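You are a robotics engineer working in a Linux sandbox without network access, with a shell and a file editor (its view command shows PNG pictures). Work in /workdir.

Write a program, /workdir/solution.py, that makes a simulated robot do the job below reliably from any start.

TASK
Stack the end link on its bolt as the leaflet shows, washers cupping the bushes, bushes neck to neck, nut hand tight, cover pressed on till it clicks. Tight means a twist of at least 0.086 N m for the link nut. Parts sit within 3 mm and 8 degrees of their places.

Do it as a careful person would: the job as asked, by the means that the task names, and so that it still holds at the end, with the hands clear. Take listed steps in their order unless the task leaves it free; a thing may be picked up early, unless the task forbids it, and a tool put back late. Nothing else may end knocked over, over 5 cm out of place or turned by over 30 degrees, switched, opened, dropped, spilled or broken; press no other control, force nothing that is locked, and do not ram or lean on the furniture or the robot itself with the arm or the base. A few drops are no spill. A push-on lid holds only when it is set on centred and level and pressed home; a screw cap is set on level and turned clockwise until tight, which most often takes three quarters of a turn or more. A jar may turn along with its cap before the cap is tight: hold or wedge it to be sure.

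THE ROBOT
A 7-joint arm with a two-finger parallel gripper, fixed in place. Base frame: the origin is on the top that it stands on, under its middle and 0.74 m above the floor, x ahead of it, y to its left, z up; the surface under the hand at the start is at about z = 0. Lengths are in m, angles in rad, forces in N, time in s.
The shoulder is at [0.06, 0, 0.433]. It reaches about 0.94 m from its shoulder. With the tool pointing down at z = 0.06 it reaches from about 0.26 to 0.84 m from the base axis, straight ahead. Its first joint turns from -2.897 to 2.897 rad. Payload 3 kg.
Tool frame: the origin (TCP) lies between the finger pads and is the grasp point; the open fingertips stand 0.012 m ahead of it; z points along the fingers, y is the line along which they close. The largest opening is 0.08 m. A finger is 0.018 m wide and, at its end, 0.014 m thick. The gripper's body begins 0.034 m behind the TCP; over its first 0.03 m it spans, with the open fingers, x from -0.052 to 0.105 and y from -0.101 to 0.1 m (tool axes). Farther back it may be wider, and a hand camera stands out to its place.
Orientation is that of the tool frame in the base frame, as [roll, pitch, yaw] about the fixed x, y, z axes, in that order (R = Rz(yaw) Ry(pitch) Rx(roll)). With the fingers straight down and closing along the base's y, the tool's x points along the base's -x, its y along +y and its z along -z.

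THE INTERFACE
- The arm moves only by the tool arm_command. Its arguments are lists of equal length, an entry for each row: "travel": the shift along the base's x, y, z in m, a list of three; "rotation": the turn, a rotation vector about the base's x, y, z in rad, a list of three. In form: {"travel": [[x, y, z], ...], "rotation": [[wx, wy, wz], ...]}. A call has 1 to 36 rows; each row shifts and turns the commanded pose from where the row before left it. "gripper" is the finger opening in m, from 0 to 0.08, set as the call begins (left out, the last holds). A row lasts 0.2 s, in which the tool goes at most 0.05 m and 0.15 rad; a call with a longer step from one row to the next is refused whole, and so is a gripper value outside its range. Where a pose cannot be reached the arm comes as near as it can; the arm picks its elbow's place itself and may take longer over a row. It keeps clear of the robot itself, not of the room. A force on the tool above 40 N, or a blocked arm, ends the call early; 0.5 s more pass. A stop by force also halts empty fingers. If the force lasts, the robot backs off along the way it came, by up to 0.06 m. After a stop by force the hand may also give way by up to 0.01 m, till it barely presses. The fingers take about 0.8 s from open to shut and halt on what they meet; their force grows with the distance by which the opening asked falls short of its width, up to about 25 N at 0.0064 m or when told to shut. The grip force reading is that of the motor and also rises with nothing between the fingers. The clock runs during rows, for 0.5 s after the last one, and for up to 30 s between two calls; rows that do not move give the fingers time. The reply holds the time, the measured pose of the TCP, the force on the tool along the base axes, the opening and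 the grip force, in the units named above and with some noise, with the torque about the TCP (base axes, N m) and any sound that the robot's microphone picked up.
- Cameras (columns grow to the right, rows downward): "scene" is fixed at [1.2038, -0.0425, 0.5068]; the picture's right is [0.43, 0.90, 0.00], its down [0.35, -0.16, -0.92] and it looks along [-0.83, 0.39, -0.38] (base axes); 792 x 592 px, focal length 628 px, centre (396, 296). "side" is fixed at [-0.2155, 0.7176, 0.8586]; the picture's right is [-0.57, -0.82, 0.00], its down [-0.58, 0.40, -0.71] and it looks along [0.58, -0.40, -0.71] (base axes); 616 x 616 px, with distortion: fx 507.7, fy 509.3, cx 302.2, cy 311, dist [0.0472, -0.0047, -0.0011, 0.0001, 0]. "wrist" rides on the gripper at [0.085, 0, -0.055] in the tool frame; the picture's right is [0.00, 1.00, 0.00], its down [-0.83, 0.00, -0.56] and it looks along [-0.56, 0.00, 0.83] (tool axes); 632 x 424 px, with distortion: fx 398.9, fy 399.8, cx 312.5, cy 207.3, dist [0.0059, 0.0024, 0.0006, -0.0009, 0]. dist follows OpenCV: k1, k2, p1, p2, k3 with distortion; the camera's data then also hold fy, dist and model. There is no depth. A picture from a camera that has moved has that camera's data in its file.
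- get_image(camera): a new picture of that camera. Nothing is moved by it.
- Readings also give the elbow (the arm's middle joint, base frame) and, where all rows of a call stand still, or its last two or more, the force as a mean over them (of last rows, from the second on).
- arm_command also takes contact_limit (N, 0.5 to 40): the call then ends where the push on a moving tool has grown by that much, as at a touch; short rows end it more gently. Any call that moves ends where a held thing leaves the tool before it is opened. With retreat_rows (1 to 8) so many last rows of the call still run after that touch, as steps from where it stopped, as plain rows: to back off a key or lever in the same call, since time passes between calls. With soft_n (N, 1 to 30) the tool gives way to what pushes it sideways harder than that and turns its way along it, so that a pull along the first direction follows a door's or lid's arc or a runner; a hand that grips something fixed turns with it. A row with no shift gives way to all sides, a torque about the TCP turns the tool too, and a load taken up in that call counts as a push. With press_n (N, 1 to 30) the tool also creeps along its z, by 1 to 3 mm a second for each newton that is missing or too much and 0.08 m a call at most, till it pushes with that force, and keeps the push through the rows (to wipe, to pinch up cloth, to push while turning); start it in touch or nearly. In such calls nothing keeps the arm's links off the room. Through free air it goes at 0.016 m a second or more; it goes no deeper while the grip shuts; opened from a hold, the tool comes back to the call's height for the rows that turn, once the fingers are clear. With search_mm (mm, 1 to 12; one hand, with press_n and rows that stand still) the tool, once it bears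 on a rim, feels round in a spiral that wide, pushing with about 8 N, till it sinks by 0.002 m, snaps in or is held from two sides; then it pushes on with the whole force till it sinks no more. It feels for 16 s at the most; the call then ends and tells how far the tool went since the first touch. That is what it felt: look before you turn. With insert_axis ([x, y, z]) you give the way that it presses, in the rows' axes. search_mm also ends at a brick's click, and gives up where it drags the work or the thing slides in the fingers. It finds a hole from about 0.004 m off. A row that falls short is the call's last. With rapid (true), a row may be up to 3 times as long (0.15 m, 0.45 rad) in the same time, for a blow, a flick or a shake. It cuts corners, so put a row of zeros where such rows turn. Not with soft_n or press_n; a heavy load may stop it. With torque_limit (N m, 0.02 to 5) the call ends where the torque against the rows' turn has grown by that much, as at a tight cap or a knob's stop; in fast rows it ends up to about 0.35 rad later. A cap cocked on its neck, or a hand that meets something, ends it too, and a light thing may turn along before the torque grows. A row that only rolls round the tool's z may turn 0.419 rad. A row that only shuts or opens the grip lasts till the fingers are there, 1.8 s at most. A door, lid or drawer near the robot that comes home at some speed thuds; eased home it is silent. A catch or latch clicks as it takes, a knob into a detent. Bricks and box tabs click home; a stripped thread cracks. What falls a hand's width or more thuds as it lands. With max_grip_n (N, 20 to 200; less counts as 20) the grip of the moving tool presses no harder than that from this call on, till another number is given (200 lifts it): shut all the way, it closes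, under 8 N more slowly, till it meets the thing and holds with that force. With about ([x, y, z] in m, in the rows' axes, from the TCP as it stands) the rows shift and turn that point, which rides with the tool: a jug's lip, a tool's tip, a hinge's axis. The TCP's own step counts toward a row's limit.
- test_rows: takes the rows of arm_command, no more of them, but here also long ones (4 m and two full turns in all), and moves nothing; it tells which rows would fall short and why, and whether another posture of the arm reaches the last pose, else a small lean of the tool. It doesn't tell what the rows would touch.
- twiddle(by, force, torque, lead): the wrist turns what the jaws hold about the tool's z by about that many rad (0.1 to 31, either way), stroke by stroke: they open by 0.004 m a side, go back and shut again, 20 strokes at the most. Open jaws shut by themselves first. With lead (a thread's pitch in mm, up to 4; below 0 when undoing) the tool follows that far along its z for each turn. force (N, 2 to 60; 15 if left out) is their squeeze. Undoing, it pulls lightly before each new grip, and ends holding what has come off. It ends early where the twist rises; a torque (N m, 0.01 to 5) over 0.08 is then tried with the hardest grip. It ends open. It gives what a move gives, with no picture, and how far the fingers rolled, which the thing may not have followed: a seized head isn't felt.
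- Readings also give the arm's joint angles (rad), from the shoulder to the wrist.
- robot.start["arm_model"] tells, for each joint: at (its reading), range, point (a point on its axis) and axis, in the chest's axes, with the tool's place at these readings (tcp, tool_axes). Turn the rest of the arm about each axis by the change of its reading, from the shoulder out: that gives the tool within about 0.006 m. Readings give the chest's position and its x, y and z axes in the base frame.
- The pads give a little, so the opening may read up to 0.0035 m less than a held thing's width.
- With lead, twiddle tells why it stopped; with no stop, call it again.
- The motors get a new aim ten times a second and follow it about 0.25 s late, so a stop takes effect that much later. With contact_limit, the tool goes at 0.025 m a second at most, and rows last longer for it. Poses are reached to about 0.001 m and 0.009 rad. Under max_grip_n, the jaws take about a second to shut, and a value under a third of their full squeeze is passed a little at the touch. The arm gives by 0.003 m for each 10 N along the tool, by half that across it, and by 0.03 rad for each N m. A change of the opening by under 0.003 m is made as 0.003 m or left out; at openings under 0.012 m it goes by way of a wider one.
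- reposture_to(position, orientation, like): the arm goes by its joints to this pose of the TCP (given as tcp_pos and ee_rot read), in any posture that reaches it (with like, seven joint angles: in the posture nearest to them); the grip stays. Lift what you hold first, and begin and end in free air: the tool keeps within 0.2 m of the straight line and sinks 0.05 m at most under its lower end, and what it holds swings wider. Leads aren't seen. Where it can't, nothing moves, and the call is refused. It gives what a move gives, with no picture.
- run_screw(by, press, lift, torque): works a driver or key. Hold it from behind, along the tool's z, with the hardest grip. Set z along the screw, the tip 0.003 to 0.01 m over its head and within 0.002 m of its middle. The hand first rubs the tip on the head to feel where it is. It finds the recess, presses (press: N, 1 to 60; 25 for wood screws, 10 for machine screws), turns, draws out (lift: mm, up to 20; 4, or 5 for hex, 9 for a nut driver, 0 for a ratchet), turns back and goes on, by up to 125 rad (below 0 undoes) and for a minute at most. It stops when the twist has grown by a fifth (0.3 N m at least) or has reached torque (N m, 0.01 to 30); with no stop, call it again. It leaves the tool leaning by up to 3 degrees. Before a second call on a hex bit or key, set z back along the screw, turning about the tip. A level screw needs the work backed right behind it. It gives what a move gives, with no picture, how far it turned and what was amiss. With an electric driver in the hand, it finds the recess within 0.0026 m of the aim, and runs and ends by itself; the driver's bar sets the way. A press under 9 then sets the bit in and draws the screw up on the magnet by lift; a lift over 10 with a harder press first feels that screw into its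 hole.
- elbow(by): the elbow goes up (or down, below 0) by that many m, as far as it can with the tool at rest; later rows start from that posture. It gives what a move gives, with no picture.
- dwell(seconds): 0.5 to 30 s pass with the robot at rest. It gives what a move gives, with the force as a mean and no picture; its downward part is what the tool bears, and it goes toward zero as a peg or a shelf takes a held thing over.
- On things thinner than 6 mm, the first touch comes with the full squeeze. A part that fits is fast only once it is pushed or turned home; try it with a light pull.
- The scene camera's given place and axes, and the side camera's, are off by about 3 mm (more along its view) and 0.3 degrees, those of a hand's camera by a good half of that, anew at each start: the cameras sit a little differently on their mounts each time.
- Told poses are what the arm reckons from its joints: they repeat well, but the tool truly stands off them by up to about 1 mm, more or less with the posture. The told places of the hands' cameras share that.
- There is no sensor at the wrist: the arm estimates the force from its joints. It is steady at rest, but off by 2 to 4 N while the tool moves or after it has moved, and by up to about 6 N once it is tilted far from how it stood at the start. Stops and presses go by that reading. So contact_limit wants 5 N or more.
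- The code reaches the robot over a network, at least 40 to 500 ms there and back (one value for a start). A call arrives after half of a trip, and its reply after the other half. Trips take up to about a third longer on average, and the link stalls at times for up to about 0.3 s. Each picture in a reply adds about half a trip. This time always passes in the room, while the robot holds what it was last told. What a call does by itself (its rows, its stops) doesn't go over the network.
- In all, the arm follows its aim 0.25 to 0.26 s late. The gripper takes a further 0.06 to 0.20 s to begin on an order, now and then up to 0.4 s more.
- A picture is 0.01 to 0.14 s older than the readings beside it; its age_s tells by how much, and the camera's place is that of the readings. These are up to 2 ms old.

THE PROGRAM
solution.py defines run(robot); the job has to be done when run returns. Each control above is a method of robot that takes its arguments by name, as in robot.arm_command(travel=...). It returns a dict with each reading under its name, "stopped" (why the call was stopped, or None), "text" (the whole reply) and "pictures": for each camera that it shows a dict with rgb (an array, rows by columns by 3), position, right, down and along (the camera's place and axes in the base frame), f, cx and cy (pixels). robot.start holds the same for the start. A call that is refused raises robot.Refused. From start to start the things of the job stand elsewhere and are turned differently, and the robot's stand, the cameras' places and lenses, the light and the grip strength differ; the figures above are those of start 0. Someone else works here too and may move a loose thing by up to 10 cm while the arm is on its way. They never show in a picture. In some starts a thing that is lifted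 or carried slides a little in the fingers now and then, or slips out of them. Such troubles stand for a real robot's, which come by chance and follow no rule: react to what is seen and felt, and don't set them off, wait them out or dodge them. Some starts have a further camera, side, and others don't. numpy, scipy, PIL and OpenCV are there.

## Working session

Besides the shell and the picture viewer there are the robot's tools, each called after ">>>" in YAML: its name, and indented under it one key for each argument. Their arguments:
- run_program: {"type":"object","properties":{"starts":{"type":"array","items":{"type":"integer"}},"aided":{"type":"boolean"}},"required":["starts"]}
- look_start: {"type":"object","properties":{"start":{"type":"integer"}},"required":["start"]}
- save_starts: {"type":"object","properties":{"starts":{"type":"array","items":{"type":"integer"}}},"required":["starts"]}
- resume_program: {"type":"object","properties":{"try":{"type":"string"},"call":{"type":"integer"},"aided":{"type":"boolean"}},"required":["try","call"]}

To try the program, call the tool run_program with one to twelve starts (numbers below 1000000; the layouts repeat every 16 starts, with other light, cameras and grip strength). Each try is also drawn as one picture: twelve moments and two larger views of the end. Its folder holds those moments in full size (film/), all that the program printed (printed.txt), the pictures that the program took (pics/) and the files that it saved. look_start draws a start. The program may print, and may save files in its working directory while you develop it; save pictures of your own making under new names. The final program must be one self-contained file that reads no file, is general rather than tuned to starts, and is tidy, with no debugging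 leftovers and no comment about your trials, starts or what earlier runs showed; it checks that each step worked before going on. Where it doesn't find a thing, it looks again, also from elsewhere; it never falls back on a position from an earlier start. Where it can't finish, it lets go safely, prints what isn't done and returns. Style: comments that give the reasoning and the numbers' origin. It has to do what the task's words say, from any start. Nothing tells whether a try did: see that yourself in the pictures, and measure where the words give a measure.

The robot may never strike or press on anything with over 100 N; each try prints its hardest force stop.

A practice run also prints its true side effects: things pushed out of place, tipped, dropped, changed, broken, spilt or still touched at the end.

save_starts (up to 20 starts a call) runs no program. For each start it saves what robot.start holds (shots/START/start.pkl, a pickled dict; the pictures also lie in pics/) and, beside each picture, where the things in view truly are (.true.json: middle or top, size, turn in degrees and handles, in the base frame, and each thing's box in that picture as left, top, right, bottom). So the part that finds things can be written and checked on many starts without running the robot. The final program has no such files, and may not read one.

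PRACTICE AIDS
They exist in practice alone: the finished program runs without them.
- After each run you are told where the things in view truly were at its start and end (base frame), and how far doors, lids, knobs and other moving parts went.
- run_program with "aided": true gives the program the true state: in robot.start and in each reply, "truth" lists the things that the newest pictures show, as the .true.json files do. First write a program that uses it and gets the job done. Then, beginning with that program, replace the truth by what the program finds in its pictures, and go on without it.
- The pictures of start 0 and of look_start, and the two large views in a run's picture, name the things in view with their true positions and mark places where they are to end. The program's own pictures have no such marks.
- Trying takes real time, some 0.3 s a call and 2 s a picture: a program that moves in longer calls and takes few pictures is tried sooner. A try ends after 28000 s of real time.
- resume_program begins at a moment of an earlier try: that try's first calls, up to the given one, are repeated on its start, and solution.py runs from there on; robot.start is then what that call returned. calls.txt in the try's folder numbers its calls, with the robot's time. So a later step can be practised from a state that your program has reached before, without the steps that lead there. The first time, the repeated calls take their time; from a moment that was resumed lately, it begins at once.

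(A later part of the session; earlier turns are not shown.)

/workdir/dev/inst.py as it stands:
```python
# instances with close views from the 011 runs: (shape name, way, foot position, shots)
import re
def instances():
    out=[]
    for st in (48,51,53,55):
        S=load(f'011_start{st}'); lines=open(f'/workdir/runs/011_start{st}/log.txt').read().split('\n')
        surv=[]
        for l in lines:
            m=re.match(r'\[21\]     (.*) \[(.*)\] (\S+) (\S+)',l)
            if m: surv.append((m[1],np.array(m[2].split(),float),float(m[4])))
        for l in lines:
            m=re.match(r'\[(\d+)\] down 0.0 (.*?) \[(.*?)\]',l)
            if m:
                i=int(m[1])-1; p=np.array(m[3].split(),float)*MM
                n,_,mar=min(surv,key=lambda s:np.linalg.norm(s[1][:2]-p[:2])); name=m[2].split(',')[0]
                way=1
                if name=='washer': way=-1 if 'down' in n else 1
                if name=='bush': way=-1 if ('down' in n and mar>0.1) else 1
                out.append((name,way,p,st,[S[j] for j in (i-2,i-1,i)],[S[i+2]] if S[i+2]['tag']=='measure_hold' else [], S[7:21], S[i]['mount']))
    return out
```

```bash
cd /workdir; cat dev/src/40_arm.py dev/src/50_plan.py
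```

```text
# ---------------------------------------------------------------- the arm

def tool_axes(yaw, lean=0.0):
    """Fingers down, the camera looking toward yaw; a lean below 0 swings the camera's side up."""
    return turn(np.multiply.outer(yaw, UP)) @ turn(np.multiply.outer(lean, [0, -1.0, 0])) @ np.diag([-1.0, 1, -1])


def bearing(place):
    """The direction of a place from the arm's first joint."""
    return np.arctan2(place[1] - SHOULDER[1], place[0] - SHOULDER[0])


def spin_between(first, second):
    return Rotation.from_matrix(second @ np.swapaxes(first, -1, -2)).as_rotvec()


def finger_corners(opening):
    """The corners of the two fingers in the tool frame, with room for the camera mount's error."""
    return [grid([-0.012, 0.013], side * (opening / 2 + np.array([-0.002, 0.03])), [-0.03, 0.014]) for side in (-1, 1)]


class Chain:
    """The arm's joints, to tell which poses it reaches with the elbow straight up."""

    def __init__(self, start):
        model = start["arm_model"]
        self.at, self.limits = np.array(model["at"]), np.array(model["range"])
        self.points = np.r_[model["point"], [model["tcp"]]] + start["chest position"]
        self.axes = unit(np.array(model["axis"]))
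        self.tool = Rotation.from_euler("xyz", start["ee_rot"]).as_matrix()

    def forward(self, angles):
        """For rows of joint angles: points on the joints (then the TCP), their axes and the tool's axes."""
        rotation, points, axes = np.tile(np.eye(3), (len(angles), 1, 1)), [np.tile(self.points[0], (len(angles), 1))], []
        for j in range(7):
            axes.append(rotation @ self.axes[j])
            rotation = rotation @ turn(np.outer(angles[:, j] - self.at[j], self.axes[j]))
            points.append(points[-1] + rotation @ (self.points[j + 1] - self.points[j]))
        return np.stack(points, 1), np.stack(axes, 1), rotation @ self.tool

    def solve(self, positions, twists, leans):
        """Joint angles for poses whose yaw is twist from the bearing, and their room to the limits."""
        bearings = bearing(positions.T)
        goal_axes = tool_axes(bearings + twists, leans)
        angles = np.tile([0, 0.4, 0, 1.9, 0, 0.85, 0], (len(positions), 1))
        angles[:, 0], angles[:, 6] = bearings, -twists
        for _ in range(25):
            points, axes, tool = self.forward(angles)
            error = np.c_[positions - points[:, 7], 0.3 * spin_between(tool, goal_axes)]
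            effect = np.concatenate([np.cross(axes, points[:, 7:] - points[:, :7]), 0.3 * axes], 2)
            effect[:, 2] = 0   # the third joint stays at 0, which keeps the elbow up
            step = np.linalg.solve(effect @ effect.swapaxes(1, 2) + 1e-4 * np.eye(7), effect @ error[..., None])[..., 0]
            angles += step * np.minimum(1, 0.35 / (np.abs(step).max(1, keepdims=True) + 1e-9))
        room = np.minimum(angles - self.limits[:, 0], self.limits[:, 1] - angles).min(1)
        room = np.minimum(room, angles[:, 3] - 0.6)   # the elbow is straight at about 0.47
        return angles, np.where(np.linalg.norm(error, axis=1) < MM, room, -1)


class Arm:
    """The robot's controls, with the commanded pose (aim) kept beside the measured one."""

    def __init__(self, robot):
        self.robot, self.chain = robot, Chain(robot.start)
        self.mount, self.camera_shift, self.wood = np.zeros(6), np.zeros(3), None
        self.note(robot.start)

    def note(self, reply):
        self.reply, self.opening = reply, reply["opening"]
        self.position = np.array(reply["tcp_pos"])
        self.axes = Rotation.from_euler("xyz", reply["ee_rot"]).as_matrix()
        self.aim = self.position, self.axes
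        return reply

    def rows(self, poses, step):
        travel, rotation = [], []
        for (start, start_axes), (end, end_axes) in zip([self.aim] + poses, poses):
            shift, spin = end - start, spin_between(start_axes, end_axes)
            count = int(max(np.linalg.norm(shift) / step, np.linalg.norm(spin) / 0.14)) + 1
            travel += [(shift / count).tolist()] * count
            rotation += [(spin / count).tolist()] * count
        return travel, rotation

    def follow(self, poses, step=0.04, **options):
        """Go through the poses in straight lines; False if a call was stopped."""
        travel, rotation = self.rows(poses, step)
        for first in range(0, len(travel), 36):
            rows = slice(first, first + 36)
            if self.note(self.robot.arm_command(travel=travel[rows], rotation=rotation[rows], **options))["stopped"]:
                return False
        self.aim = poses[-1]
        return True

    def go(self, position, axes=None, step=0.04, **options):
        return self.follow([(np.array(position), self.aim[1] if axes is None else axes)], step, **options)

    def reaches(self, poses):
        shifts = [(end - start).tolist() for (start, _), (end, _) in zip([self.aim] + poses, poses)]
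        spins = [spin_between(start, end).tolist() for (_, start), (_, end) in zip([self.aim] + poses, poses)]
        text = self.robot.test_rows(travel=shifts, rotation=spins)["text"]
        log("test", text[:200])  #D
        return "fall short: row" not in text

    def settle(self, position, axes=None):
        """Go to a pose near by, and trim away the millimetre that the joints' friction may leave."""
        axes = self.aim[1] if axes is None else axes
        self.go(position, axes, step=0.015)
        for _ in range(3):
            shift, spin = position - self.position, spin_between(self.axes, axes)
            if np.linalg.norm(shift * [1, 1, 0.5]) < 0.4 * MM and np.linalg.norm(spin) < 0.012:
                break
            self.go(self.aim[0] + shift, turn(spin) @ self.aim[1], step=0.015)
        self.aim = position, axes

    def stand(self, rows, **options):
        aim = self.aim
        self.note(self.robot.arm_command(travel=[[0, 0, 0]] * rows, rotation=[[0, 0, 0]] * rows, **options))
        self.aim = aim

    def reposture(self, position, twist, lean=0.0):
        """Go by the joints, which also undoes the elbow's drift from earlier turns of the hand."""
        angles, _ = self.chain.solve(np.array([position]), np.array([twist]), np.array([lean]))
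        axes = tool_axes(bearing(position) + twist, lean)
        self.note(self.robot.reposture_to(position=list(map(float, position)), like=angles[0].tolist(),
                                          orientation=Rotation.from_matrix(axes).as_euler("xyz").tolist()))
        self.aim = np.array(position), axes

    def look(self, covers=None):
        """A wrist picture; covers are points in the tool frame whose hulls hide the scene."""
        covers = finger_corners(self.opening) if covers is None else covers
        view = View(self.robot.get_image(camera="wrist")["pictures"]["wrist"],
                    [self.position + points @ self.axes.T for points in covers])
        view.hand = self.position, self.axes
        view.told_eye -= self.camera_shift
        view.correct(self.mount)
        if self.wood is not None:
            view.classify(self.wood)
        return view


# ---------------------------------------------------------------- planning a grasp

CAMERA = np.array([0.085, 0, -0.055])
HUB = 0.36       # the hand turns at this height over the bolt; even 0.05 m lower it clears the leaflets
TRANSIT = 0.25   # the spacer, which hangs lowest, passes 0.03 m over the bolt
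HOVER = 0.09     # the first close look is taken this far over the grasp
PLAY = 0.011     # the fingers come down this much wider than the part


def hand_boxes(opening):
    """The hand as boxes: origin and axes in the tool frame, and two corners. y stands for both sides."""
    straight, camera = (np.zeros(3), np.eye(3)), (CAMERA, turn([0, -0.593, 0]))
    return [(*straight, [-0.024, 0, -0.06], [0.024, 0.102, -0.034]),                          # body
            (*straight, [-0.032, 0, -0.155], [0.032, 0.102, -0.055]),
            (*straight, [-0.052, 0, -0.085], [-0.03, 0.018, -0.044]),                         # box opposite the camera
            (*camera, [-0.015, 0, -0.015], [0.015, 0.015, 0.015]),                            # camera
            (*camera, [-0.065, 0, -0.012], [0, 0.009, 0.012]),                                # its strut
            (*straight, [-0.0105, opening / 2, -0.034], [0.0105, opening / 2 + 0.026, -0.008]),   # finger's root
            (*straight, [-0.009, opening / 2, -0.008], [0.009, opening / 2 + 0.014, 0.012])]      # finger's tip


class Bench:
    """What stands on the table, as it was last seen."""

    def __init__(self, views, bolt):
        self.bolt, self.stack_top = bolt, BOLT_HEAD
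        self.vice_axes = turn(vice_angle(views, bolt) * UP)
        self.parts, self.sheets = [], []
        self.survey(views)

    def survey(self, views):
        self.board = find_board(views, self.bolt)
        self.parts = find_parts(views, self.bolt, self.board)
        sheets = find_sheets(views, self.bolt)
        self.sheets = sheets if len(sheets) >= len(self.sheets) else self.sheets + sheets
        log("survey", self.board, [np.round(s[:2], 3)[:, :2].tolist() for s in self.sheets])  #D
        for p in self.parts: log("   ", p.shape.name, p.position, "%.2f %.2f" % (p.score, p.margin))  #D

    def update(self, view):
        """Take in what one more picture shows; True if a part stands where none was known."""
        news = [part for part in find_parts([view], self.bolt, self.board) if part.score > 0.6
                and all(np.linalg.norm(part.position[:2] - known.position[:2]) > 0.012 for known in self.parts)]
        self.parts += news
        for p in news: log("new", p.shape.name, p.position, "%.2f %.2f" % (p.score, p.margin))  #D
        return bool(news)

    def choose(self, shape):
        """The part to try for this shape: the right way up if any, then one that hasn't been seen closely."""
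        parts = [part for part in self.parts if part.shape in shape.ways and (part.shape is shape or not part.inspected)]
        # What stands near the bolt goes first, while the stack is still low.
        return min(parts, default=None, key=lambda part: (
            part.score < 0.65, part.shape is not shape and 1 + part.margin, np.linalg.norm(part.position - self.bolt)))

    def balls(self, target):
        """All but the target as balls: rows of x, y, z and radius."""
        def span(half, step):
            return np.linspace(-half, half, int(2 * half / step) + 2)

        foot = at_height(self.bolt, 0)
        groups = [(foot + grid([0], [0], np.arange(0.04, BOLT_TOP, 0.004)), 0.005),
                  (foot + grid([0], [0], np.arange(0.03, self.stack_top - 0.004, 0.008)), 0.016),
                  (foot + grid(span(0.056, 0.006), span(0.028, 0.006), [0.006]) @ self.vice_axes.T, 0.005),
                  (foot + grid(span(0.029, 0.007), span(0.02, 0.007), [0.018, 0.028]) @ self.vice_axes.T, 0.005),
                  # The robot's own plate and base.
                  (grid(np.arange(-0.1, 0.135, 0.015), np.arange(-0.123, 0.21, 0.015), [0.087]), 0.014),
                  (grid([0.045], [0], np.arange(0.18, 0.44, 0.04)), 0.085)]
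        if not target.floor:
            middle, axes = at_height(self.board[0], 0), turn(self.board[1] * UP)
            groups += [(middle + grid(span(0.082, 0.01), span(0.057, 0.01), [0.011]) @ axes.T, 0.008),
                       (middle + grid([-0.045, 0.045], [-0.032, 0.032], [0.028]) @ axes.T, 0.01)]
        for start, end, back in self.sheets:
            # The face leans back; under its two edges the stand reaches 0.19 m behind the foot line.
            heights = np.linspace(0, SHEET_HEIGHT, 21)
            face = np.outer(heights, UP + back * np.tan(SHEET_LEAN))
            side = [z * UP + depth * back for z in heights for depth in np.arange(z * np.tan(SHEET_LEAN), 0.19 - 0.2 * z, 0.015)]
            feet = np.linspace(start, end, int(np.linalg.norm(end - start) / 0.015) + 2)
            groups += [((feet[:, None] + face).reshape(-1, 3), 0.005), (start + side, 0.005), (end + side, 0.005)]
        for part in self.parts:
            if part is not target:
                low = min(0.6 * part.shape.radius, part.shape.height / 2)
                groups.append((part.position + np.outer(np.linspace(low, part.shape.height - low, 5), part.axes[:, 2]),
                               part.shape.radius))
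        return np.concatenate([np.c_[points, np.full(len(points), radius)] for points, radius in groups])


def clearance(chain, angles, positions, axes, balls, opening, floor):
    """For each pose, the least gap between the hand, wrist or forearm and the balls or the floor."""
    # The hand spans 0.11 m; the wrist and forearm stand out farther, but only high up.
    near = np.linalg.norm(balls[:, :2] - np.unique(positions[:, :2], axis=0)[:, None], axis=2).min(0) < 0.16 + balls[:, 2]
    balls, boxes = balls[near], hand_boxes(opening)
    local = (balls[:, :3] - positions[:, None]) @ axes
    local[..., 1] = np.abs(local[..., 1])
    gaps = np.inf
    for origin, frame, low, high in boxes:
        inside = (local - origin) @ frame
        gaps = np.minimum(gaps, np.linalg.norm(inside - np.clip(inside, low, high), axis=2))
    joints = chain.forward(angles)[0]
    flange, wrist = positions - 0.115 * axes[..., 2], positions - 0.215 * axes[..., 2]
    sight = (positions, positions + axes @ CAMERA, 0.0)   # the camera has to see the grasp
    for start, end, radius in ((flange, wrist, 0.047), (wrist, joints[:, 4], 0.06), (joints[:, 4], joints[:, 3], 0.06), sight):
        reach, length = balls[:, :3] - start[:, None], (end - start)[:, None]
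        share = np.clip(np.sum(reach * length, 2) / np.sum(length ** 2, 2), 0, 1)
        gaps = np.minimum(gaps, np.linalg.norm(reach - share[..., None] * length, axis=2) - radius)
    corners = np.concatenate([origin + grid(*zip(low, high)) @ frame.T for origin, frame, low, high in boxes[:-2]])
    height = positions[:, 2] + (axes[:, 2] @ corners.T).min(1) - floor
    return np.minimum((gaps - balls[:, 3]).min(1, initial=1.0), height)


def grasp_point(part, leans):
    """Where the TCP takes the part: the fingertips, 0.012 m ahead and 0.018 m wide, stay 2 mm off the floor."""
    lowest = part.floor + 0.002 + 0.012 * np.cos(leans) + 0.009 * np.abs(np.sin(leans))
    return part.position * [1, 1, 0] + np.multiply.outer(np.maximum(part.position[2] + part.shape.grip, lowest), UP)


def arc(start, end, count):
    """Points from start to end, evenly spaced in bearing, distance from the first joint and height."""
    ends = np.array([(bearing(p), np.linalg.norm(p[:2] - SHOULDER[:2]), p[2]) for p in (start, end)])
    steps = np.linspace(*ends, count)
    return SHOULDER * [1, 1, 0] + steps[:, 1:2] * heading(steps[:, 0]) + steps[:, 2:] * UP


class Grasp:
    """A way to take a part: the hand's twist from the bearing, its lean, and the path from the bolt."""

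    def __init__(self, part, twist, lean, path, gaps):
        self.part, self.twist, self.lean, self.gaps = part, twist, lean, gaps
        self.path = [(point, tool_axes(bearing(point) + twist, lean)) for point in path]
        self.axes = self.path[-1][1]


def check_poses(chain, bench, part, points, twists, leans):
    """The joints' room and the clearance at each of these poses, with the fingers open for the part."""
    twists, leans = np.broadcast_to(twists, len(points)), np.broadcast_to(leans, len(points))
    angles, room = chain.solve(points, twists, leans)
    axes, gap, reached = tool_axes(bearing(points.T) + twists, leans), np.full(len(points), -1.0), room > 0
    if reached.any():
        gap[reached] = clearance(chain, angles[reached], points[reached], axes[reached], bench.balls(part),
                                 part.shape.width + PLAY, part.floor)
    return room, gap


def plan_grasp(chain, bench, part):
    """The grasp with the most clearance and the least lean that the arm reaches, or None."""
    twists, leans = grid(np.arange(-1.8, 3.46, 0.1), np.arange(-8, 5) / 10).T
    # The nut is taken across two flats, with the tool's x at a corner; the fingers turn it the last bit.
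    askew = np.arctan2(part.axes[1, 0], part.axes[0, 0]) - bearing(part.position) - twists
    askew = np.abs((askew + np.pi / 6) % (np.pi / 3) - np.pi / 6) * (part.shape is NUT)
    twists, leans, askew = twists[askew < 0.25], leans[askew < 0.25], askew[askew < 0.25]
    points = grasp_point(part, leans)
    room, gap = check_poses(chain, bench, part, points, twists, leans)
    # 0.02 m of clearance is plenty.
    cost = (3 * (1 - np.minimum(gap, 0.02) / 0.02) ** 2 + np.abs(leans) + 0.2 * (leans != 0)
            + 3 * askew + 4 * np.maximum(0.2 - room, 0) + 0.05 * np.abs(twists - 0.8))
    for twist, lean in part.out_of_reach:
        cost[(np.abs(twists - twist) < 0.4) & (np.abs(leans - lean) < 0.15)] = np.inf
    cost[(room < 0.04) | (gap < -0.002)] = np.inf
    distance = np.linalg.norm(part.position[:2] - SHOULDER[:2])
    for k in np.argsort(cost)[:min(np.isfinite(cost).sum(), 60)]:
        hover = points[k] + HOVER * UP
        # Very near and very far places can't be reached at transit height, so the hand comes down to them aslant.
        for limits in ((0, 1), (0.32, 0.76), (0.40, 0.70)):
            gate = at_height(SHOULDER, TRANSIT) + np.clip(distance, *limits) * heading(bearing(hover))
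            path = np.r_[arc(at_height(bench.bolt, TRANSIT), gate, 8), np.linspace(gate, hover, 7)[1:]]
            checked = np.r_[path, np.linspace(hover, points[k], 4)[1:3]]
            path_room, path_gap = check_poses(chain, bench, part, checked, twists[k], leans[k])
            if path_room.min() > 0.03 and path_gap.min() > min(gap[k], 0.01) - 0.002:
                return Grasp(part, twists[k], leans[k], path, np.r_[path_gap[:-2], gap[k]])
    return None
```

```bash
cd /workdir; cat dev/src/60_job.py; cat dev/build.sh dev/rec.py dev/off.py dev/t4.py
```

```text
# ---------------------------------------------------------------- the job

TWISTS = (-1.8, -0.9, 0.0, 0.9, 1.8, 2.7, 3.5)   # all round, within the last joint's range
TOUCH = 6.0      # N; the force reading wanders by up to 4 N
PITCH = 1.5      # mm, the bolt's thread


class Setback(Exception):
    """A step went wrong; another try may mend it."""


class Hold:
    """A part in the fingers: its foot and its axes in the tool frame."""

    def __init__(self, shape, arm, position, axes):
        self.shape, self.offset, self.axes = shape, (position - arm.position) @ arm.axes, arm.axes.T @ axes

    def tcp_for(self, foot, axes):
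        return foot - axes @ self.offset


def shaft_end(view, bolt):
    """The height down to which the bolt is bare, read along its side that faces the camera."""
    heights = np.arange(BOLT_TOP - 0.003, 0.02, -MM)
    points = bolt + np.outer(heights, UP) + 4 * MM * unit((view.eye - bolt) * [1, 1, 0])
    across = unit(np.cross(UP, view.eye - bolt))
    # A glare may bleach the middle of the shaft, so three lines along it are read.
    bare = np.max([sample(view.brassiness, view.project(points + k * MM * across)) for k in (-2.5, 0, 2.5)], 0) > 0.03
    return heights[np.argmax(np.cumsum(bare - 0.5))]


class Job:
    def __init__(self, robot):
        self.arm, self.bench, self.grasp, self.hold = Arm(robot), None, None, None

    # ---- looking round

    def sweep(self, position):
        views = []
        for twist in TWISTS[::1 if self.arm.reply["joint angles"][6] > -0.8 else -1]:
            self.arm.reposture(position, twist)
            views.append(self.arm.look())
        return views

    def find_bolt(self):
        arm, views = self.arm, []
        for place in [arm.position] + [at_height(SHOULDER, 0.42) + 0.45 * heading(angle) for angle in (0.0, 1.0, -1.0)]:
            views += self.sweep(place)
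            arm.wood = wood_colour(views)
            for view in views:
                view.classify(arm.wood)
            bolt = find_bolt(views)
            if bolt is not None:
                return bolt, views
        raise Setback("the bolt was not found")

    def set_up(self):
        """Find the bolt, calibrate the wrist camera on it and survey the table."""
        arm = self.arm
        bolt, far = self.find_bolt()
        near = []
        # The mount's error turns with the hand and the bolt doesn't, so views from all round tell them
        # apart. Views from beside the bolt fix the camera's distance, and leaning ones its height.
        for k, twist in enumerate(TWISTS[::-1]):
            arm.reposture(at_height(bolt, HUB), twist)
            near.append(arm.look())
            axes = tool_axes(bearing(bolt) + twist, -0.5 * (k % 2))
            arm.go(at_height(bolt, 0.23) + (0.04 if k % 4 < 2 else -0.04) * axes[:, 1], axes)
            near.append(arm.look())
            arm.go(at_height(bolt, HUB))
        views = far + near
        # The camera's told place also stands off the TCP's by a millimetre or so along the base's axes.
        arm.camera_shift = np.linalg.lstsq(np.concatenate([np.c_[np.eye(3), view.hand[1]] for view in near]),
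                                           np.concatenate([view.told_eye - view.hand[0] for view in near]), rcond=None)[0][:3]
        for view in views:
            view.told_eye -= arm.camera_shift
        bolt = find_bolt(near)
        if bolt is None:
            raise Setback("the bolt was lost from view")
        fit = Fit(near, bolt_shape(0.05), at_height(bolt, 0), [5 * MM, 5 * MM, MM, 0, 0, 0],
                  reaches=(14, 8, 5, 3, 2), mount_spread=[2 * MM] * 3 + [0.0035] * 3)
        log("calibration", fit.position * 1000, fit.mount * 1000, fit.score, arm.camera_shift * 1000)  #D
        if fit.score < 0.35:
            raise Setback("the camera could not be calibrated on the bolt")
        arm.mount = fit.mount
        for view in views:
            view.correct(arm.mount)
        self.bench = Bench(far[-7:] + near, fit.position)

    def look_for(self, shape):
        """Survey again from over the bolt, then from round it, till a part of this kind shows."""
        bench, views = self.bench, []
        out = heading(bearing(bench.bolt))
        for shift in (0 * out, 0.15 * out, 0.15 * np.cross(UP, out), -0.15 * np.cross(UP, out)):
            views += self.sweep(at_height(bench.bolt, HUB) + shift)
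            bench.survey(views)
            part = bench.choose(shape)
            if part is not None and part.score > 0.65:
                break
        self.arm.go(at_height(bench.bolt, HUB))

    # ---- moving

    def check(self, moved, what):
        """Raise if a move was stopped, or if the part that should be held is gone."""
        arm = self.arm
        if not moved: log("stopped", what, arm.reply["text"])  #D
        if self.hold and not abs(arm.opening - self.hold.shape.width) < 3 * MM:
            log("lost", arm.reply["text"])  #D
            raise Setback(f"the {self.hold.shape.name} slipped out {what}")
        if not moved:
            raise Setback(f"the arm was stopped {what}")

    def travel(self, poses, gaps, what):
        """Follow a path: briskly where it is clear by 0.015 m, else slowly and stopping at a touch."""
        tight = np.minimum(gaps, np.r_[gaps[0], gaps[:-1]]) < 0.015
        for stretch in np.split(np.arange(len(poses)), np.nonzero(np.diff(tight))[0] + 1):
            options = dict(step=0.005, contact_limit=8) if tight[stretch[0]] else {}
            self.check(self.arm.follow([poses[k] for k in stretch], **options), what)

    def withdraw(self):
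        """Back along the last grasp's path to over the bolt."""
        arm, grasp = self.arm, self.grasp
        if grasp:
            hover = grasp.path[-1][0]
            if arm.position[2] < hover[2] - 0.005:
                self.check(arm.go(at_height(arm.aim[0], hover[2]), step=0.005, contact_limit=15), "lifting")
            last = np.argmin([np.linalg.norm(point - arm.position) for point, _ in grasp.path])
            self.travel(grasp.path[last::-1], grasp.gaps[last::-1], "on the way to the bolt")
            self.grasp = None

    def rise(self):
        self.withdraw()
        self.arm.go(at_height(self.arm.aim[0], HUB))

    # ---- taking a part

    def approach(self, part):
        """Bring the open hand over the part; returns the picture taken there."""
        arm, bench = self.arm, self.bench
        grasp = plan_grasp(arm.chain, bench, part)
        if grasp is None:
            bench.parts.remove(part)
            raise Setback(f"the {part.shape.name} can't be reached")
        log("plan", part.shape.name, part.position, "twist %.1f lean %.1f" % (grasp.twist, grasp.lean), (grasp.gaps * 1000).round()[-8:])  #D
        arm.reposture(at_height(bench.bolt, HUB), grasp.twist, grasp.lean)
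        if not arm.reaches(grasp.path + [(grasp_point(part, grasp.lean), grasp.axes)]):
            part.out_of_reach.append((grasp.twist, grasp.lean))
            raise Setback(f"the arm would fall short of the {part.shape.name}")
        self.check(arm.go(*grasp.path[0], gripper=part.shape.width + PLAY), "over the bolt")
        self.grasp = grasp
        self.travel(grasp.path[1:], grasp.gaps[1:-1], f"on the way to the {part.shape.name}")

        # Someone may have moved this part, or put another one next to it.
        view = arm.look()
        changed = bench.update(view)
        before = part.position
        score = part.measure([view], 4 * MM, (16, 8, 4, 3, 2))
        log("hover", part.shape.name, (part.position - before) * 1000, "%.2f %.2f" % (score, part.margin), blob_score(view, part.shape, part.position, part.axes))  #D
        if score < 0.3 or (blob_score(view, part.shape, part.position, part.axes) or 0) < 0.25:
            bench.parts.remove(part)
            raise Setback(f"the {part.shape.name} is no longer where it was")
        if changed or np.linalg.norm(part.position - before) > 3 * MM:
            gap = check_poses(arm.chain, bench, part, grasp_point(part, grasp.lean)[None], grasp.twist, grasp.lean)[1][0]
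            if gap < min(grasp.gaps[-1], 0.008) - 0.003:
                raise Setback(f"the way to the {part.shape.name} has changed")
        return view

    def take(self, part, shape):
        """Come down round the part, measuring it on the way, and grip it if it lies as wanted."""
        arm = self.arm
        views = [self.approach(part)]
        lean = self.grasp.lean
        for height in (0.04, 0.0):
            goal = grasp_point(part, lean) + height * UP
            if not arm.go(goal, step=0.005, contact_limit=TOUCH):
                log("touch", arm.reply["text"])  #D
                part.out_of_reach.append((self.grasp.twist, lean))
                raise Setback(f"the hand touched something on the way down to the {part.shape.name}")
            views.append(arm.look())
            before = part.position
            score = part.measure(views, 2 * MM, (8, 4, 3, 2))
            log("down", height, part.shape.name, part.position * 1000, (part.position - before) * 1000, "%.2f %.2f" % (score, part.margin))  #D
            if score < 0.3 or (blob_score(views[-1], part.shape, part.position, part.axes) or 1) < 0.05:
                self.bench.parts.remove(part)
                raise Setback(f"the {part.shape.name} is no longer where it was")
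            part.inspected = True
            if part.shape is not shape:
                raise Setback(f"this {part.shape.name} lies the other way up")
        arm.settle(grasp_point(part, lean))
        self.hold = Hold(shape, arm, part.position, part.axes)
        self.hold.offset[1] = 0   # the fingers centre it
        arm.stand(2, gripper=0.0)
        log("gripped", arm.opening, arm.reply["grip_force"], self.hold.offset * 1000, arm.reply["ft_force"])  #D
        arm.look(covers=[])  #D
        self.bench.parts.remove(part)
        self.check(True, "of the closing fingers")
        self.withdraw()

    def measure_hold(self):
        """Look at the held part, which may have slid along the pads or turned between them."""
        arm, hold = self.arm, self.hold
        view = arm.look(covers=[])
        fit = Fit([view], hold.shape, arm.position + arm.axes @ hold.offset, [MM, 0.3 * MM, 1.5 * MM, 0, 0.05, 0.3 * (hold.shape is NUT)],
                  arm.axes @ hold.axes, frame=arm.axes, pivot=arm.position, reaches=(10, 5, 3, 2, 2))
        self.hold = Hold(hold.shape, arm, fit.position, fit.axes)
        log("hold", self.hold.offset * 1000, "change", (self.hold.offset - hold.offset) * 1000, spin_between(hold.axes, self.hold.axes), "%.2f %.2f" % (fit.score, fit.bias), arm.opening)  #D

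    # ---- putting it on the bolt

    def set_on_tip(self, depth):
        """Lower the held part onto the bolt, by depth at most; returns its foot's height over the tip."""
        arm, tip = self.arm, self.bench.bolt + BOLT_TOP * UP
        self.check(arm.go(self.hold.tcp_for(tip + 0.025 * UP, arm.aim[1]), step=0.02), "over the bolt")
        self.measure_hold()
        axis = arm.axes @ self.hold.axes[:, 2]
        axes = turn(np.cross(axis, UP)) @ arm.axes
        arm.settle(self.hold.tcp_for(tip + 0.004 * UP, axes), axes)
        log("over", (arm.position - arm.aim[0]) * 1000)  #D
        arm.look(covers=[])  #D
        arm.go(self.hold.tcp_for(tip - depth * UP, axes), step=0.0015, contact_limit=TOUCH)
        self.check(True, "at the bolt's tip")
        foot = (arm.position + arm.axes @ self.hold.offset - tip)
        log("tip", foot * 1000, arm.reply["stopped"], arm.reply["ft_force"])  #D
        return foot[2]

    def let_go(self):
        arm = self.arm
        arm.stand(2, gripper=self.hold.shape.width + PLAY)
        log("let go", arm.reply.get("heard"))  #D
        self.hold = None
        arm.go(at_height(arm.aim[0], 0.23), step=0.02)

    def slide_on(self, seat):
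        """Thread a washer, bush or spacer on the bolt and let it slide down to its seat."""
        arm, bench, shape = self.arm, self.bench, self.hold.shape
        for attempt in range(3):
            if self.set_on_tip(0.013) < -0.0075:
                break
        else:
            raise Setback(f"the {shape.name} would not go on the bolt")
        # The palm, 0.034 m behind the TCP, can't pass the bolt's tip.
        goal = self.hold.tcp_for(bench.bolt + (seat + MM) * UP, arm.aim[1])
        goal[2] = max(goal[2], BOLT_TOP - 0.026)
        arm.go(goal, step=0.004, contact_limit=TOUCH)
        log("slid", arm.position * 1000, arm.reply["stopped"], arm.reply["ft_force"])  #D
        self.let_go()
        bench.stack_top = seat + shape.height
        log("stack", shape.name, "%.4f" % bench.stack_top, "%.4f" % shaft_end(arm.look(), bench.bolt))  #D

    def screw_on(self, seat):
        arm, bench = self.arm, self.bench
        axis, lean = at_height(bench.bolt, 0), np.arcsin(-arm.aim[1][2, 0])
        yaw = np.arctan2(-arm.aim[1][1, 0], -arm.aim[1][0, 0]) - bearing(axis)
        yaw = (yaw + 2.2) % (2 * np.pi) - 2.2
        self.check(arm.follow([(arm.aim[0], tool_axes(bearing(axis) + t, lean)) for t in np.linspace(yaw, 2.4, 4)[1:]]), "over the bolt")
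        self.set_on_tip(0.006)
        # The first half turn is made without letting go, about the bolt's own axis.
        foot = at_height(axis, (arm.position + arm.axes @ self.hold.offset)[2] - MM)
        poses = [(self.hold.tcp_for(foot - PITCH * MM * a / (2 * np.pi) * UP, turn(-a * UP) @ arm.aim[1]), turn(-a * UP) @ arm.aim[1])
                 for a in np.arange(0, 3.3, 0.13)]
        moved = arm.follow(poses)
        log("turned", moved, arm.reply["text"])  #D
        position, axes = arm.position + arm.axes @ self.hold.offset, arm.axes @ self.hold.axes
        self.let_go()
        for attempt in range(6):
            arm.go(at_height(axis, HUB))
            arm.reposture(at_height(axis, HUB), 0.8)
            arm.go(at_height(axis, 0.225), gripper=NUT.width + PLAY)
            view = arm.look()
            fit = max((Fit([view], NUT, position, [0.2 * MM, 0.2 * MM, 2 * MM, 0, 0, 0.2], turn(a * UP)) for a in (0, 0.35, 0.7)), key=lambda f: f.score)
            log("nut", fit.position * 1000, fit.score)  #D
            if attempt and "twist" in str(reply["stopped"]):
                break
            arm.settle(at_height(axis, position[2] + NUT.grip))
            reply = arm.note(arm.robot.twiddle(by=20, force=15, torque=0.15, lead=PITCH))
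            log("twiddle", reply["text"])  #D
            position = at_height(axis, arm.position[2] - NUT.grip)

    def press_on(self, seat):
        arm = self.arm
        self.set_on_tip(0.012)
        rest = arm.aim[0]
        for give in (0.004, 0.007, 0.009, 0.011):
            arm.go(rest - give * UP, step=0.001)
            log("press", give, arm.position[2], arm.reply["ft_force"], arm.reply.get("heard"), arm.reply["stopped"])  #D
            if arm.reply.get("heard"):
                break
        arm.go(rest)
        self.let_go()
        arm.look()

    def add(self, shape, seat):
        for attempt in range(8):
            NOTE.update(shape=shape.name, seat=seat)  #D
            try:
                part = self.bench.choose(shape)
                if part is None or part.score < 0.65:
                    self.look_for(shape)
                    part = self.bench.choose(shape)
                if part is None:
                    raise Setback(f"no {shape.name} was found")
                self.take(part, shape)
                {NUT: self.screw_on, COVER: self.press_on}.get(shape, self.slide_on)(seat)
                self.rise()
                return
            except Setback as setback:
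                log("SETBACK", setback, self.arm.reply["time"])  #D
                if self.hold and "slipped" not in str(setback):
                    raise
                self.hold = None
                self.arm.stand(1, gripper=shape.width + PLAY)
                self.rise()
        raise Setback("gave up")


def run(robot):
    job = Job(robot)
    try:
        job.set_up()
        for shape, seat in STACK:
            job.add(shape, seat)
    except Setback as setback:
        print("Not done:", setback)
#!/bin/bash
cd /workdir
if [ "$1" = final ]; then cat dev/src/*.py | grep -v '#D$' > solution.py; else cat dev/src/*.py $1 dev/rec.py > solution.py; fi
python3 -m py_compile solution.py


# ---- development only: record pictures
import pickle
SHOTS = []
_look = Arm.look
def _rec_look(self, covers=None):
    v = _look(self, covers)
    import sys
    SHOTS.append(dict(pic=dict(rgb=cv2.imencode('.png', v.rgb)[1], position=v.told_eye, right=v.told_axes[0], down=v.told_axes[1], along=v.told_axes[2], f=v.matrix[0,0], fy=v.matrix[1,1], cx=v.matrix[0,2], cy=v.matrix[1,2], dist=v.dist),
        tcp=self.position, axes=self.axes, op=self.opening, q=self.reply['joint angles'], mount=self.mount, wood=self.wood, covers=covers, time=self.reply['time'], truth=self.reply.get('truth'), tag=sys._getframe(1).f_code.co_name, note=dict(NOTE)))
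    return v
NOTE = {}
Arm.look = _rec_look
_run = run
def run(robot):
    try:
        _run(robot)
    finally:
        pickle.dump(SHOTS, open('shots.pkl', 'wb'))
np.set_printoptions(precision=3, suppress=True, linewidth=250)
_LOG = open('log.txt', 'w')
def log(*a):
    print('[%d]' % len(SHOTS), *[np.round(x, 2 if np.abs(x).max() > 0.9 else 3) if isinstance(x, np.ndarray) else str(x).replace('\n', ' | ') for x in a], file=_LOG, flush=True)
import sys,time,glob,pickle; sys.path.insert(0,'/workdir/dev'); from tru import *; from mos import mosaic
for _f in sorted(glob.glob('/workdir/dev/src/*.py')): exec(compile(open(_f).read(),_f,'exec'))
np.set_printoptions(precision=3,suppress=True,linewidth=200)
def view_of(s,wood=None,mount=None):
    p=dict(s['pic']); p['rgb']=cv2.imdecode(p['rgb'],1)
    cov=s['covers'] if s['covers'] is not None else finger_corners(s['op'])
    v=View(p,[s['tcp']+c@s['axes'].T for c in cov]); v.correct(s['mount'] if mount is None else mount)
    w=s['wood'] if wood is None else wood
    if w is not None: v.classify(w)
    v.s=s; return v
def bgr(v): return np.ascontiguousarray(v.rgb[...,::-1])
def load(run): return pickle.load(open(glob.glob(f'/workdir/runs/{run}')[0]+'/shots.pkl','rb'))
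def crop(v,p,half=40,k=4,pts=(),cols=((0,0,255),(0,255,0),(255,0,255))):
    c=np.round(v.project(p)).astype(int); im=cv2.copyMakeBorder(bgr(v),300,300,300,300,0); c=np.clip(c,-200,[830,620])
    im=cv2.resize(im[c[1]+300-half:c[1]+300+half,c[0]+300-half:c[0]+300+half],None,fx=k,fy=k,interpolation=cv2.INTER_CUBIC)
    for P,col in zip(pts,cols):
        for q in P: cv2.circle(im,tuple(np.round(((q-c+half+0.5)*k-0.5)).astype(int).tolist()),1,col,-1)
    return im
LEAF={0:[(.343,.54,-1),(.734,.586,-12)],2:[(.738,-.106,-135),(.425,-.338,-130)],3:[(.387,.029,0),(.737,.054,1)],4:[(.847,.012,-131),(.558,-.286,-131)],5:[(.329,.51,1),(.815,.428,2)],7:[(.74,-.102,-137),(.467,-.376,-140)],8:[(.483,-.588,180),(.077,-.574,143)],9:[(.39,.491,-1),(.833,.497,10)],10:[(.323,.507,-5),(.814,.507,-26)],11:[(.778,.083,-126),(.494,-.28,-157)],13:[(.187,.6,2),(.63,.603,2)]}
def log(*a): pass
exec(open('/workdir/dev/off.py').read().replace("sorted(glob.glob('/workdir/dev/src/*.py'))","sorted(glob.glob('/workdir/dev/src/*.py'))[:5]"))
def check(st,V,b,fallen=None):
    t=time.time(); board=find_board(V,b); P=find_parts(V,b,board,fallen); t=time.time()-t; T=[x for x in truth(st) if x['name'] not in('leaflet','washer board','side view leaflet')]
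    o=[]; used=set()
    for p in P:
        k=p.shape.name; c=[(np.hypot(*(p.position[:2]-x['centre'][:2])),i) for i,x in enumerate(T) if k in x['name'] and (k!='nut' or 'link' in x['name'])]
        d,i=min(c) if c else (9,-1)
        wrong=d<0.008 and k!='spacer' and (T[i]['tilt']>90)!=(p.axes[2,2]<0)
        if d<0.008: used.add(i)
        o.append('%s%.2f/%.1f'%(k[0],p.score,p.merit)+'W'*int(wrong)+('' if p.upright else 'T%.1f'%np.arccos(p.axes[2,2]))+('' if d<0.003 else '(%.0f)'%(d*1000) if d<0.008 else '!'+str(p.position)*bool(T)))
    print(st,round(t,1),' '.join(o),'MISSED',[x['name'] for i,x in enumerate(T) if i not in used]); return P
if __name__=='__main__':
  for st,S in runs('010_*'):
    V=[view_of(s,S[-1]['wood']) for s in S]; b=find_bolt(V[:14])
    f=Fit(V[7:],BOLT,at_height(b,BOLT_TOP/2),[.005,.005,.001,0,0,0],mount_spread=[.002]*3+[.0035]*3,reaches=(14,8,5,3,2))
    b=at_height(f.position,0)
    for v in V: v.correct(f.mount)
    check(st,V[:14]+V[18:],b)
  for st,S in runs('011_*'):
    V=[view_of(s,S[21]['wood'],S[21]['mount']) for s in S[:21]]; b=at_height(find_bolt(V[7:]),0); check(st,V,b)
```

View /workdir/start0/pics/000_scene.png

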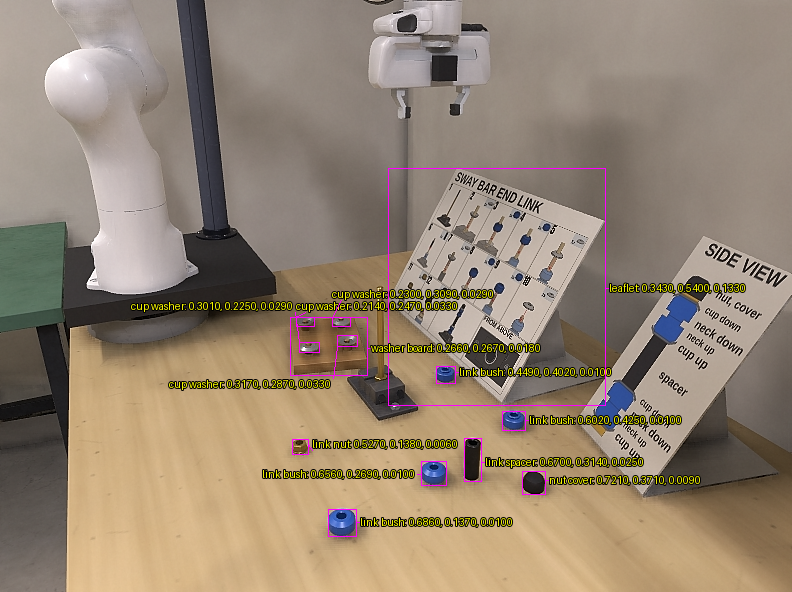

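```bash
cd /workdir; ls; ls runs | tr '\n' ' '; tail -42 runs/011_start53/log.txt | cut -c1-420; cat dev/t13.py; cat dev/tru.py
```

```text
__pycache__
dev
pics
runs
shots
solution.py
start0
002_start0 003_start0 004_start0 005_start0 006_start0 007_start0 008_start0 009_start17 009_start18 009_start19 009_start20 009_start22 009_start24 009_start25 009_start26 009_start27 009_start28 009_start30 009_start31 010_start32 010_start34 010_start35 010_start36 010_start37 010_start39 010_start40 010_start41 010_start42 010_start43 010_start45 010_start47 011_start48 011_start51 011_start53 011_start55 [199] plan washer, cup down [0.299 0.253 0.025] twist 0.8 lean 0.0 [87. 86. 86. 87. 90. 85. 83. 48.]
[199] test every row is in reach
[200] hover washer, cup down [0.83 1.26 2.1 ] 0.73 0.09 0.98035145
[201] down 0.04 washer, cup down [299.91 254.05  28.18] [-0.03  -0.33   0.687] 0.61 0.00
[202] down 0.0 washer, cup down [299.95 254.58  26.66] [ 0.03  0.52 -1.52] 0.54 0.45
[202] gripped 0.0308 30.1 [0.02 0.   5.34] [0.9, -0.3, -0.7]
[204] hold [ 0.17 -0.03  5.12] change [ 0.157 -0.034 -0.222] [-0.    -0.016  0.   ] 0.60 0.03 0.0308
[204] over [-0.246  0.033 -0.183]
[205] tip [  0.25   0.25 -12.18] None [1.2, -0.6, 0.2]
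[205] slid [500.8 240.2 169.5] None [1.3, -0.3, -0.7]
[205] let go None
[206] stack washer, cup down 0.1679 0.1655
[206] plan nut [ 0.657  0.468 -0.003] twist -0.6 lean 0.1 [29.  6. -1. -1.  0. -0. -0. -1.]
[206] test every row is in reach
[207] hover nut [-0.32 -1.4   2.68] 0.52 -0.00 0.99574745
[208] down 0.04 nut [655.92 466.46   1.  ] [-0.55  0.06  1.09] 0.45 -0.00
[209] down 0.0 nut [656.15 466.54   0.81] [ 0.233  0.085 -0.185] 0.43 -0.00
[209] gripped 0.019 30.3 [ 1.35  0.   13.82] [0.0, -0.3, 0.0]
[211] hold [ 1.16  0.21 15.64] change [-0.2   0.21  1.81] [0.    0.026 0.114] 0.44 -0.25 0.0164
[211] over [-0.011  0.038 -0.327]
[212] tip [-0.67 -0.04 -2.02] stopped in row 5: the force on the tool changed by as much as was asked; the commanded pose now lies on the row's line, as far along as the tool got [0.0, -0.1, -0.5]
[212] turned True time: 1279.2 | tcp_pos: [0.4999, 0.2403, 0.1915] | ee_rot: [-3.135, 0.136, 2.78] | ft_force: [-0.1, -0.8, 1.3] | torque: [0.11, 0.1, 0.18] | opening: 0.0164 | grip_force: 30.3 | joint angles: [1.075, 0.342, -0.513, 2.442, 0.157, 0.328, 0.806] | elbow: [0.1782, 0.134, 0.7071] | joints allow a turn about the tool's z of: [1.92, -5.411] | chest position: [0.0001, -0.0001, 0.4329] | chest axes: [[1.0, 0
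[212] let go None
[213] nut [500.57 240.17 175.19] 0.41957594067614035
[213] twiddle time: 1355.1 | tcp_pos: [0.4997, 0.2397, 0.1847] | ee_rot: [-3.136, 0.002, 1.102] | ft_force: [0.3, -0.5, -0.5] | mean force: [0.38, -0.4, -0.42] | torque: [0.09, 0.09, 0.15] | opening: 0.032 | grip_force: 0.1 | joint angles: [1.326, 0.466, -0.763, 2.349, 0.653, 0.545, 2.08] | elbow: [0.1619, 0.1761, 0.6881] | chest position: [0.0001, -0.0001, 0.4329] | chest axes: [[1.0, 0.0, 0.0], [0.0, 1.0, 0.0], [0.
[214] nut [500.51 239.9  171.13] 0.45593108342353894
[214] twiddle time: 1429.8 | tcp_pos: [0.5001, 0.2404, 0.1805] | ee_rot: [3.141, 0.007, 2.177] | ft_force: [1.8, -0.2, -2.3] | mean force: [1.74, -0.04, -2.32] | torque: [-0.02, 0.29, 0.17] | opening: 0.0316 | grip_force: 0.0 | joint angles: [0.942, 0.367, -0.4, 2.379, 0.318, 0.44, 1.243] | elbow: [0.1941, 0.1301, 0.7011] | chest position: [0.0001, -0.0001, 0.4329] | chest axes: [[1.0, 0.0, 0.0], [0.0, 1.0, 0.0], [0.
[215] nut [500.54 239.88 167.01] 0.5193014476819013
[215] plan cover [ 0.809  0.168 -0.001] twist 0.8 lean 0.0 [200. 194. 183. 171. 161. 149. 138.  48.]
[215] test every row is in reach
[216] hover cover [-1.5  -1.18  3.48] 0.85 0.00 0.9792519
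[217] down 0.04 cover [807.12 166.44   1.85] [-0.01   0.113 -0.337] 0.80 0.00
[218] down 0.0 cover [807.1  166.59   1.58] [-0.022  0.143 -0.274] 0.72 0.00
[218] gripped 0.0252 29.6 [-0.18  0.   14.62] [0.8, -0.7, -1.3]
[220] hold [ 1.54 -0.15 14.12] change [ 1.73 -0.15 -0.51] [ 0.    -0.006 -0.   ] 0.73 0.27 0.0252
[220] over [ 0.015  0.002 -0.068]
[221] tip [0.04 0.59 1.33] stopped in row 4: the force on the tool changed by as much as was asked; the commanded pose now lies on the row's line, as far along as the tool got [1.2, -0.9, -0.2]
[221] press 0.004 0.1931 [1.3, -4.8, 3.8] None None
[221] press 0.007 0.1885 [-1.4, -4.7, 3.8] None None
[221] press 0.009 0.1881 [-2.5, -5.1, 8.7] None None
[221] press 0.011 0.188 [-1.9, -4.8, 10.7] None None
[221] let go None
exec(open('/workdir/dev/off.py').read().replace("sorted(glob.glob('/workdir/dev/src/*.py'))","sorted(glob.glob('/workdir/dev/src/*.py'))[:2]+['/workdir/dev/src/40_arm.py']"))
exec(open('/workdir/dev/inst.py').read())
SH={s.name:s for s in (WASHER,BUSH,SPACER,NUT,COVER)}
FLIP=np.diag([1.,-1,-1])
I=instances(); SS={st:load(f'011_start{st}') for st in (48,51,53,55)}
ims=[]
for name,way,p,st,shots,held,surv,mount in sorted(I,key=lambda x:x[:2]):
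    sh=SH[name]; V=[view_of(s) for s in shots]
    f=max((Fit(V,sh,p+UP*sh.height/2,[2*MM]*3+[0,0,0.2*(sh is NUT)],turn(a*UP)@(np.eye(3) if way>0 else FLIP),reaches=(8,4,3,2)) for a in ((0,.35,.7) if sh is NUT else (0,))),key=lambda f:f.merit)
    i=[k for k,s in enumerate(SS[st]) if s['time']==shots[-1]['time']][0]
    if not held: continue
    g=SS[st][i+1]; off=(f.position-g['tcp'])@g['axes']; off[1]=0; ax=g['axes'].T@f.axes
    out=[]
    for s in SS[st][i+1:i+4]:
        v=view_of(s); t=time.time()
        e=np.random.uniform(-1,1,3)*[4*MM,6*MM,.3]*(s is SS[st][i+3]); 
        p0=s['tcp']+s['axes']@(turn([0,e[2],0])@off+[e[0],0,e[1]]); a0=s['axes']@turn([0,e[2],0])@ax; A=s['axes']
        def ft(dx,dz,r,reaches):
            R=turn(r*A[:,1]); return Fit([v],sh,s['tcp']+R@(p0-s['tcp'])+A@[dx,0,dz],[1.5*MM,0.4*MM,1.5*MM,0,0.05,0.1*(sh is NUT)],R@a0,frame=A,pivot=s['tcp'],reaches=reaches)
        h=ft(0,0,0,(3,3,2,2))
        if s is SS[st][i+3]:
            H=sorted((ft(dx,dz,r,(8,5,3)) for dx,dz,r in grid([-4*MM,0,4*MM],[-6*MM,-2*MM,2*MM,6*MM],[-.3,-.15,0,.15,.3])),key=lambda f:-f.merit)[:3]
            H=[Fit([v],sh,f.position,[1.5*MM,0.4*MM,1.5*MM,0,0.05,0.1*(sh is NUT)],f.axes,frame=A,pivot=s['tcp'],reaches=(3,3,2,2)) for f in H]
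            h=max(H+[h],key=lambda f:f.merit); out.append('%.1fs'%(time.time()-t))
        d=(h.position-s['tcp'])@s['axes']-off; r=spin_between(ax,s['axes'].T@h.axes)
        foot=d-way*(s['axes'].T@h.axes[:,2]-ax[:,2])*sh.height/2
        out.append('%5.2f %5.2f %5.2f r%5.2f (%.2f %.2f b%5.2f)'%(*foot*1000,r[1],h.score,h.merit,h.bias))
    print(st,'%6s %2d %.2f'%(name,way,f.merit),' | '.join(out))
import json,os,pickle,glob,numpy as np
def truth(start):
    T={}
    for c in ['scene','wrist','side']:
        f=f'/workdir/shots/{start%16}/pics/000_{c}.true.json'
        if os.path.exists(f):
            for t in json.load(open(f))['things']: T[(t['name'],tuple(t['centre']))]=t
    return list(T.values())
def runs(pat):
    for d in sorted(glob.glob('/workdir/runs/'+pat)):
        if os.path.exists(d+'/shots.pkl'): yield int(d.split('start')[-1]), pickle.load(open(d+'/shots.pkl','rb'))
```

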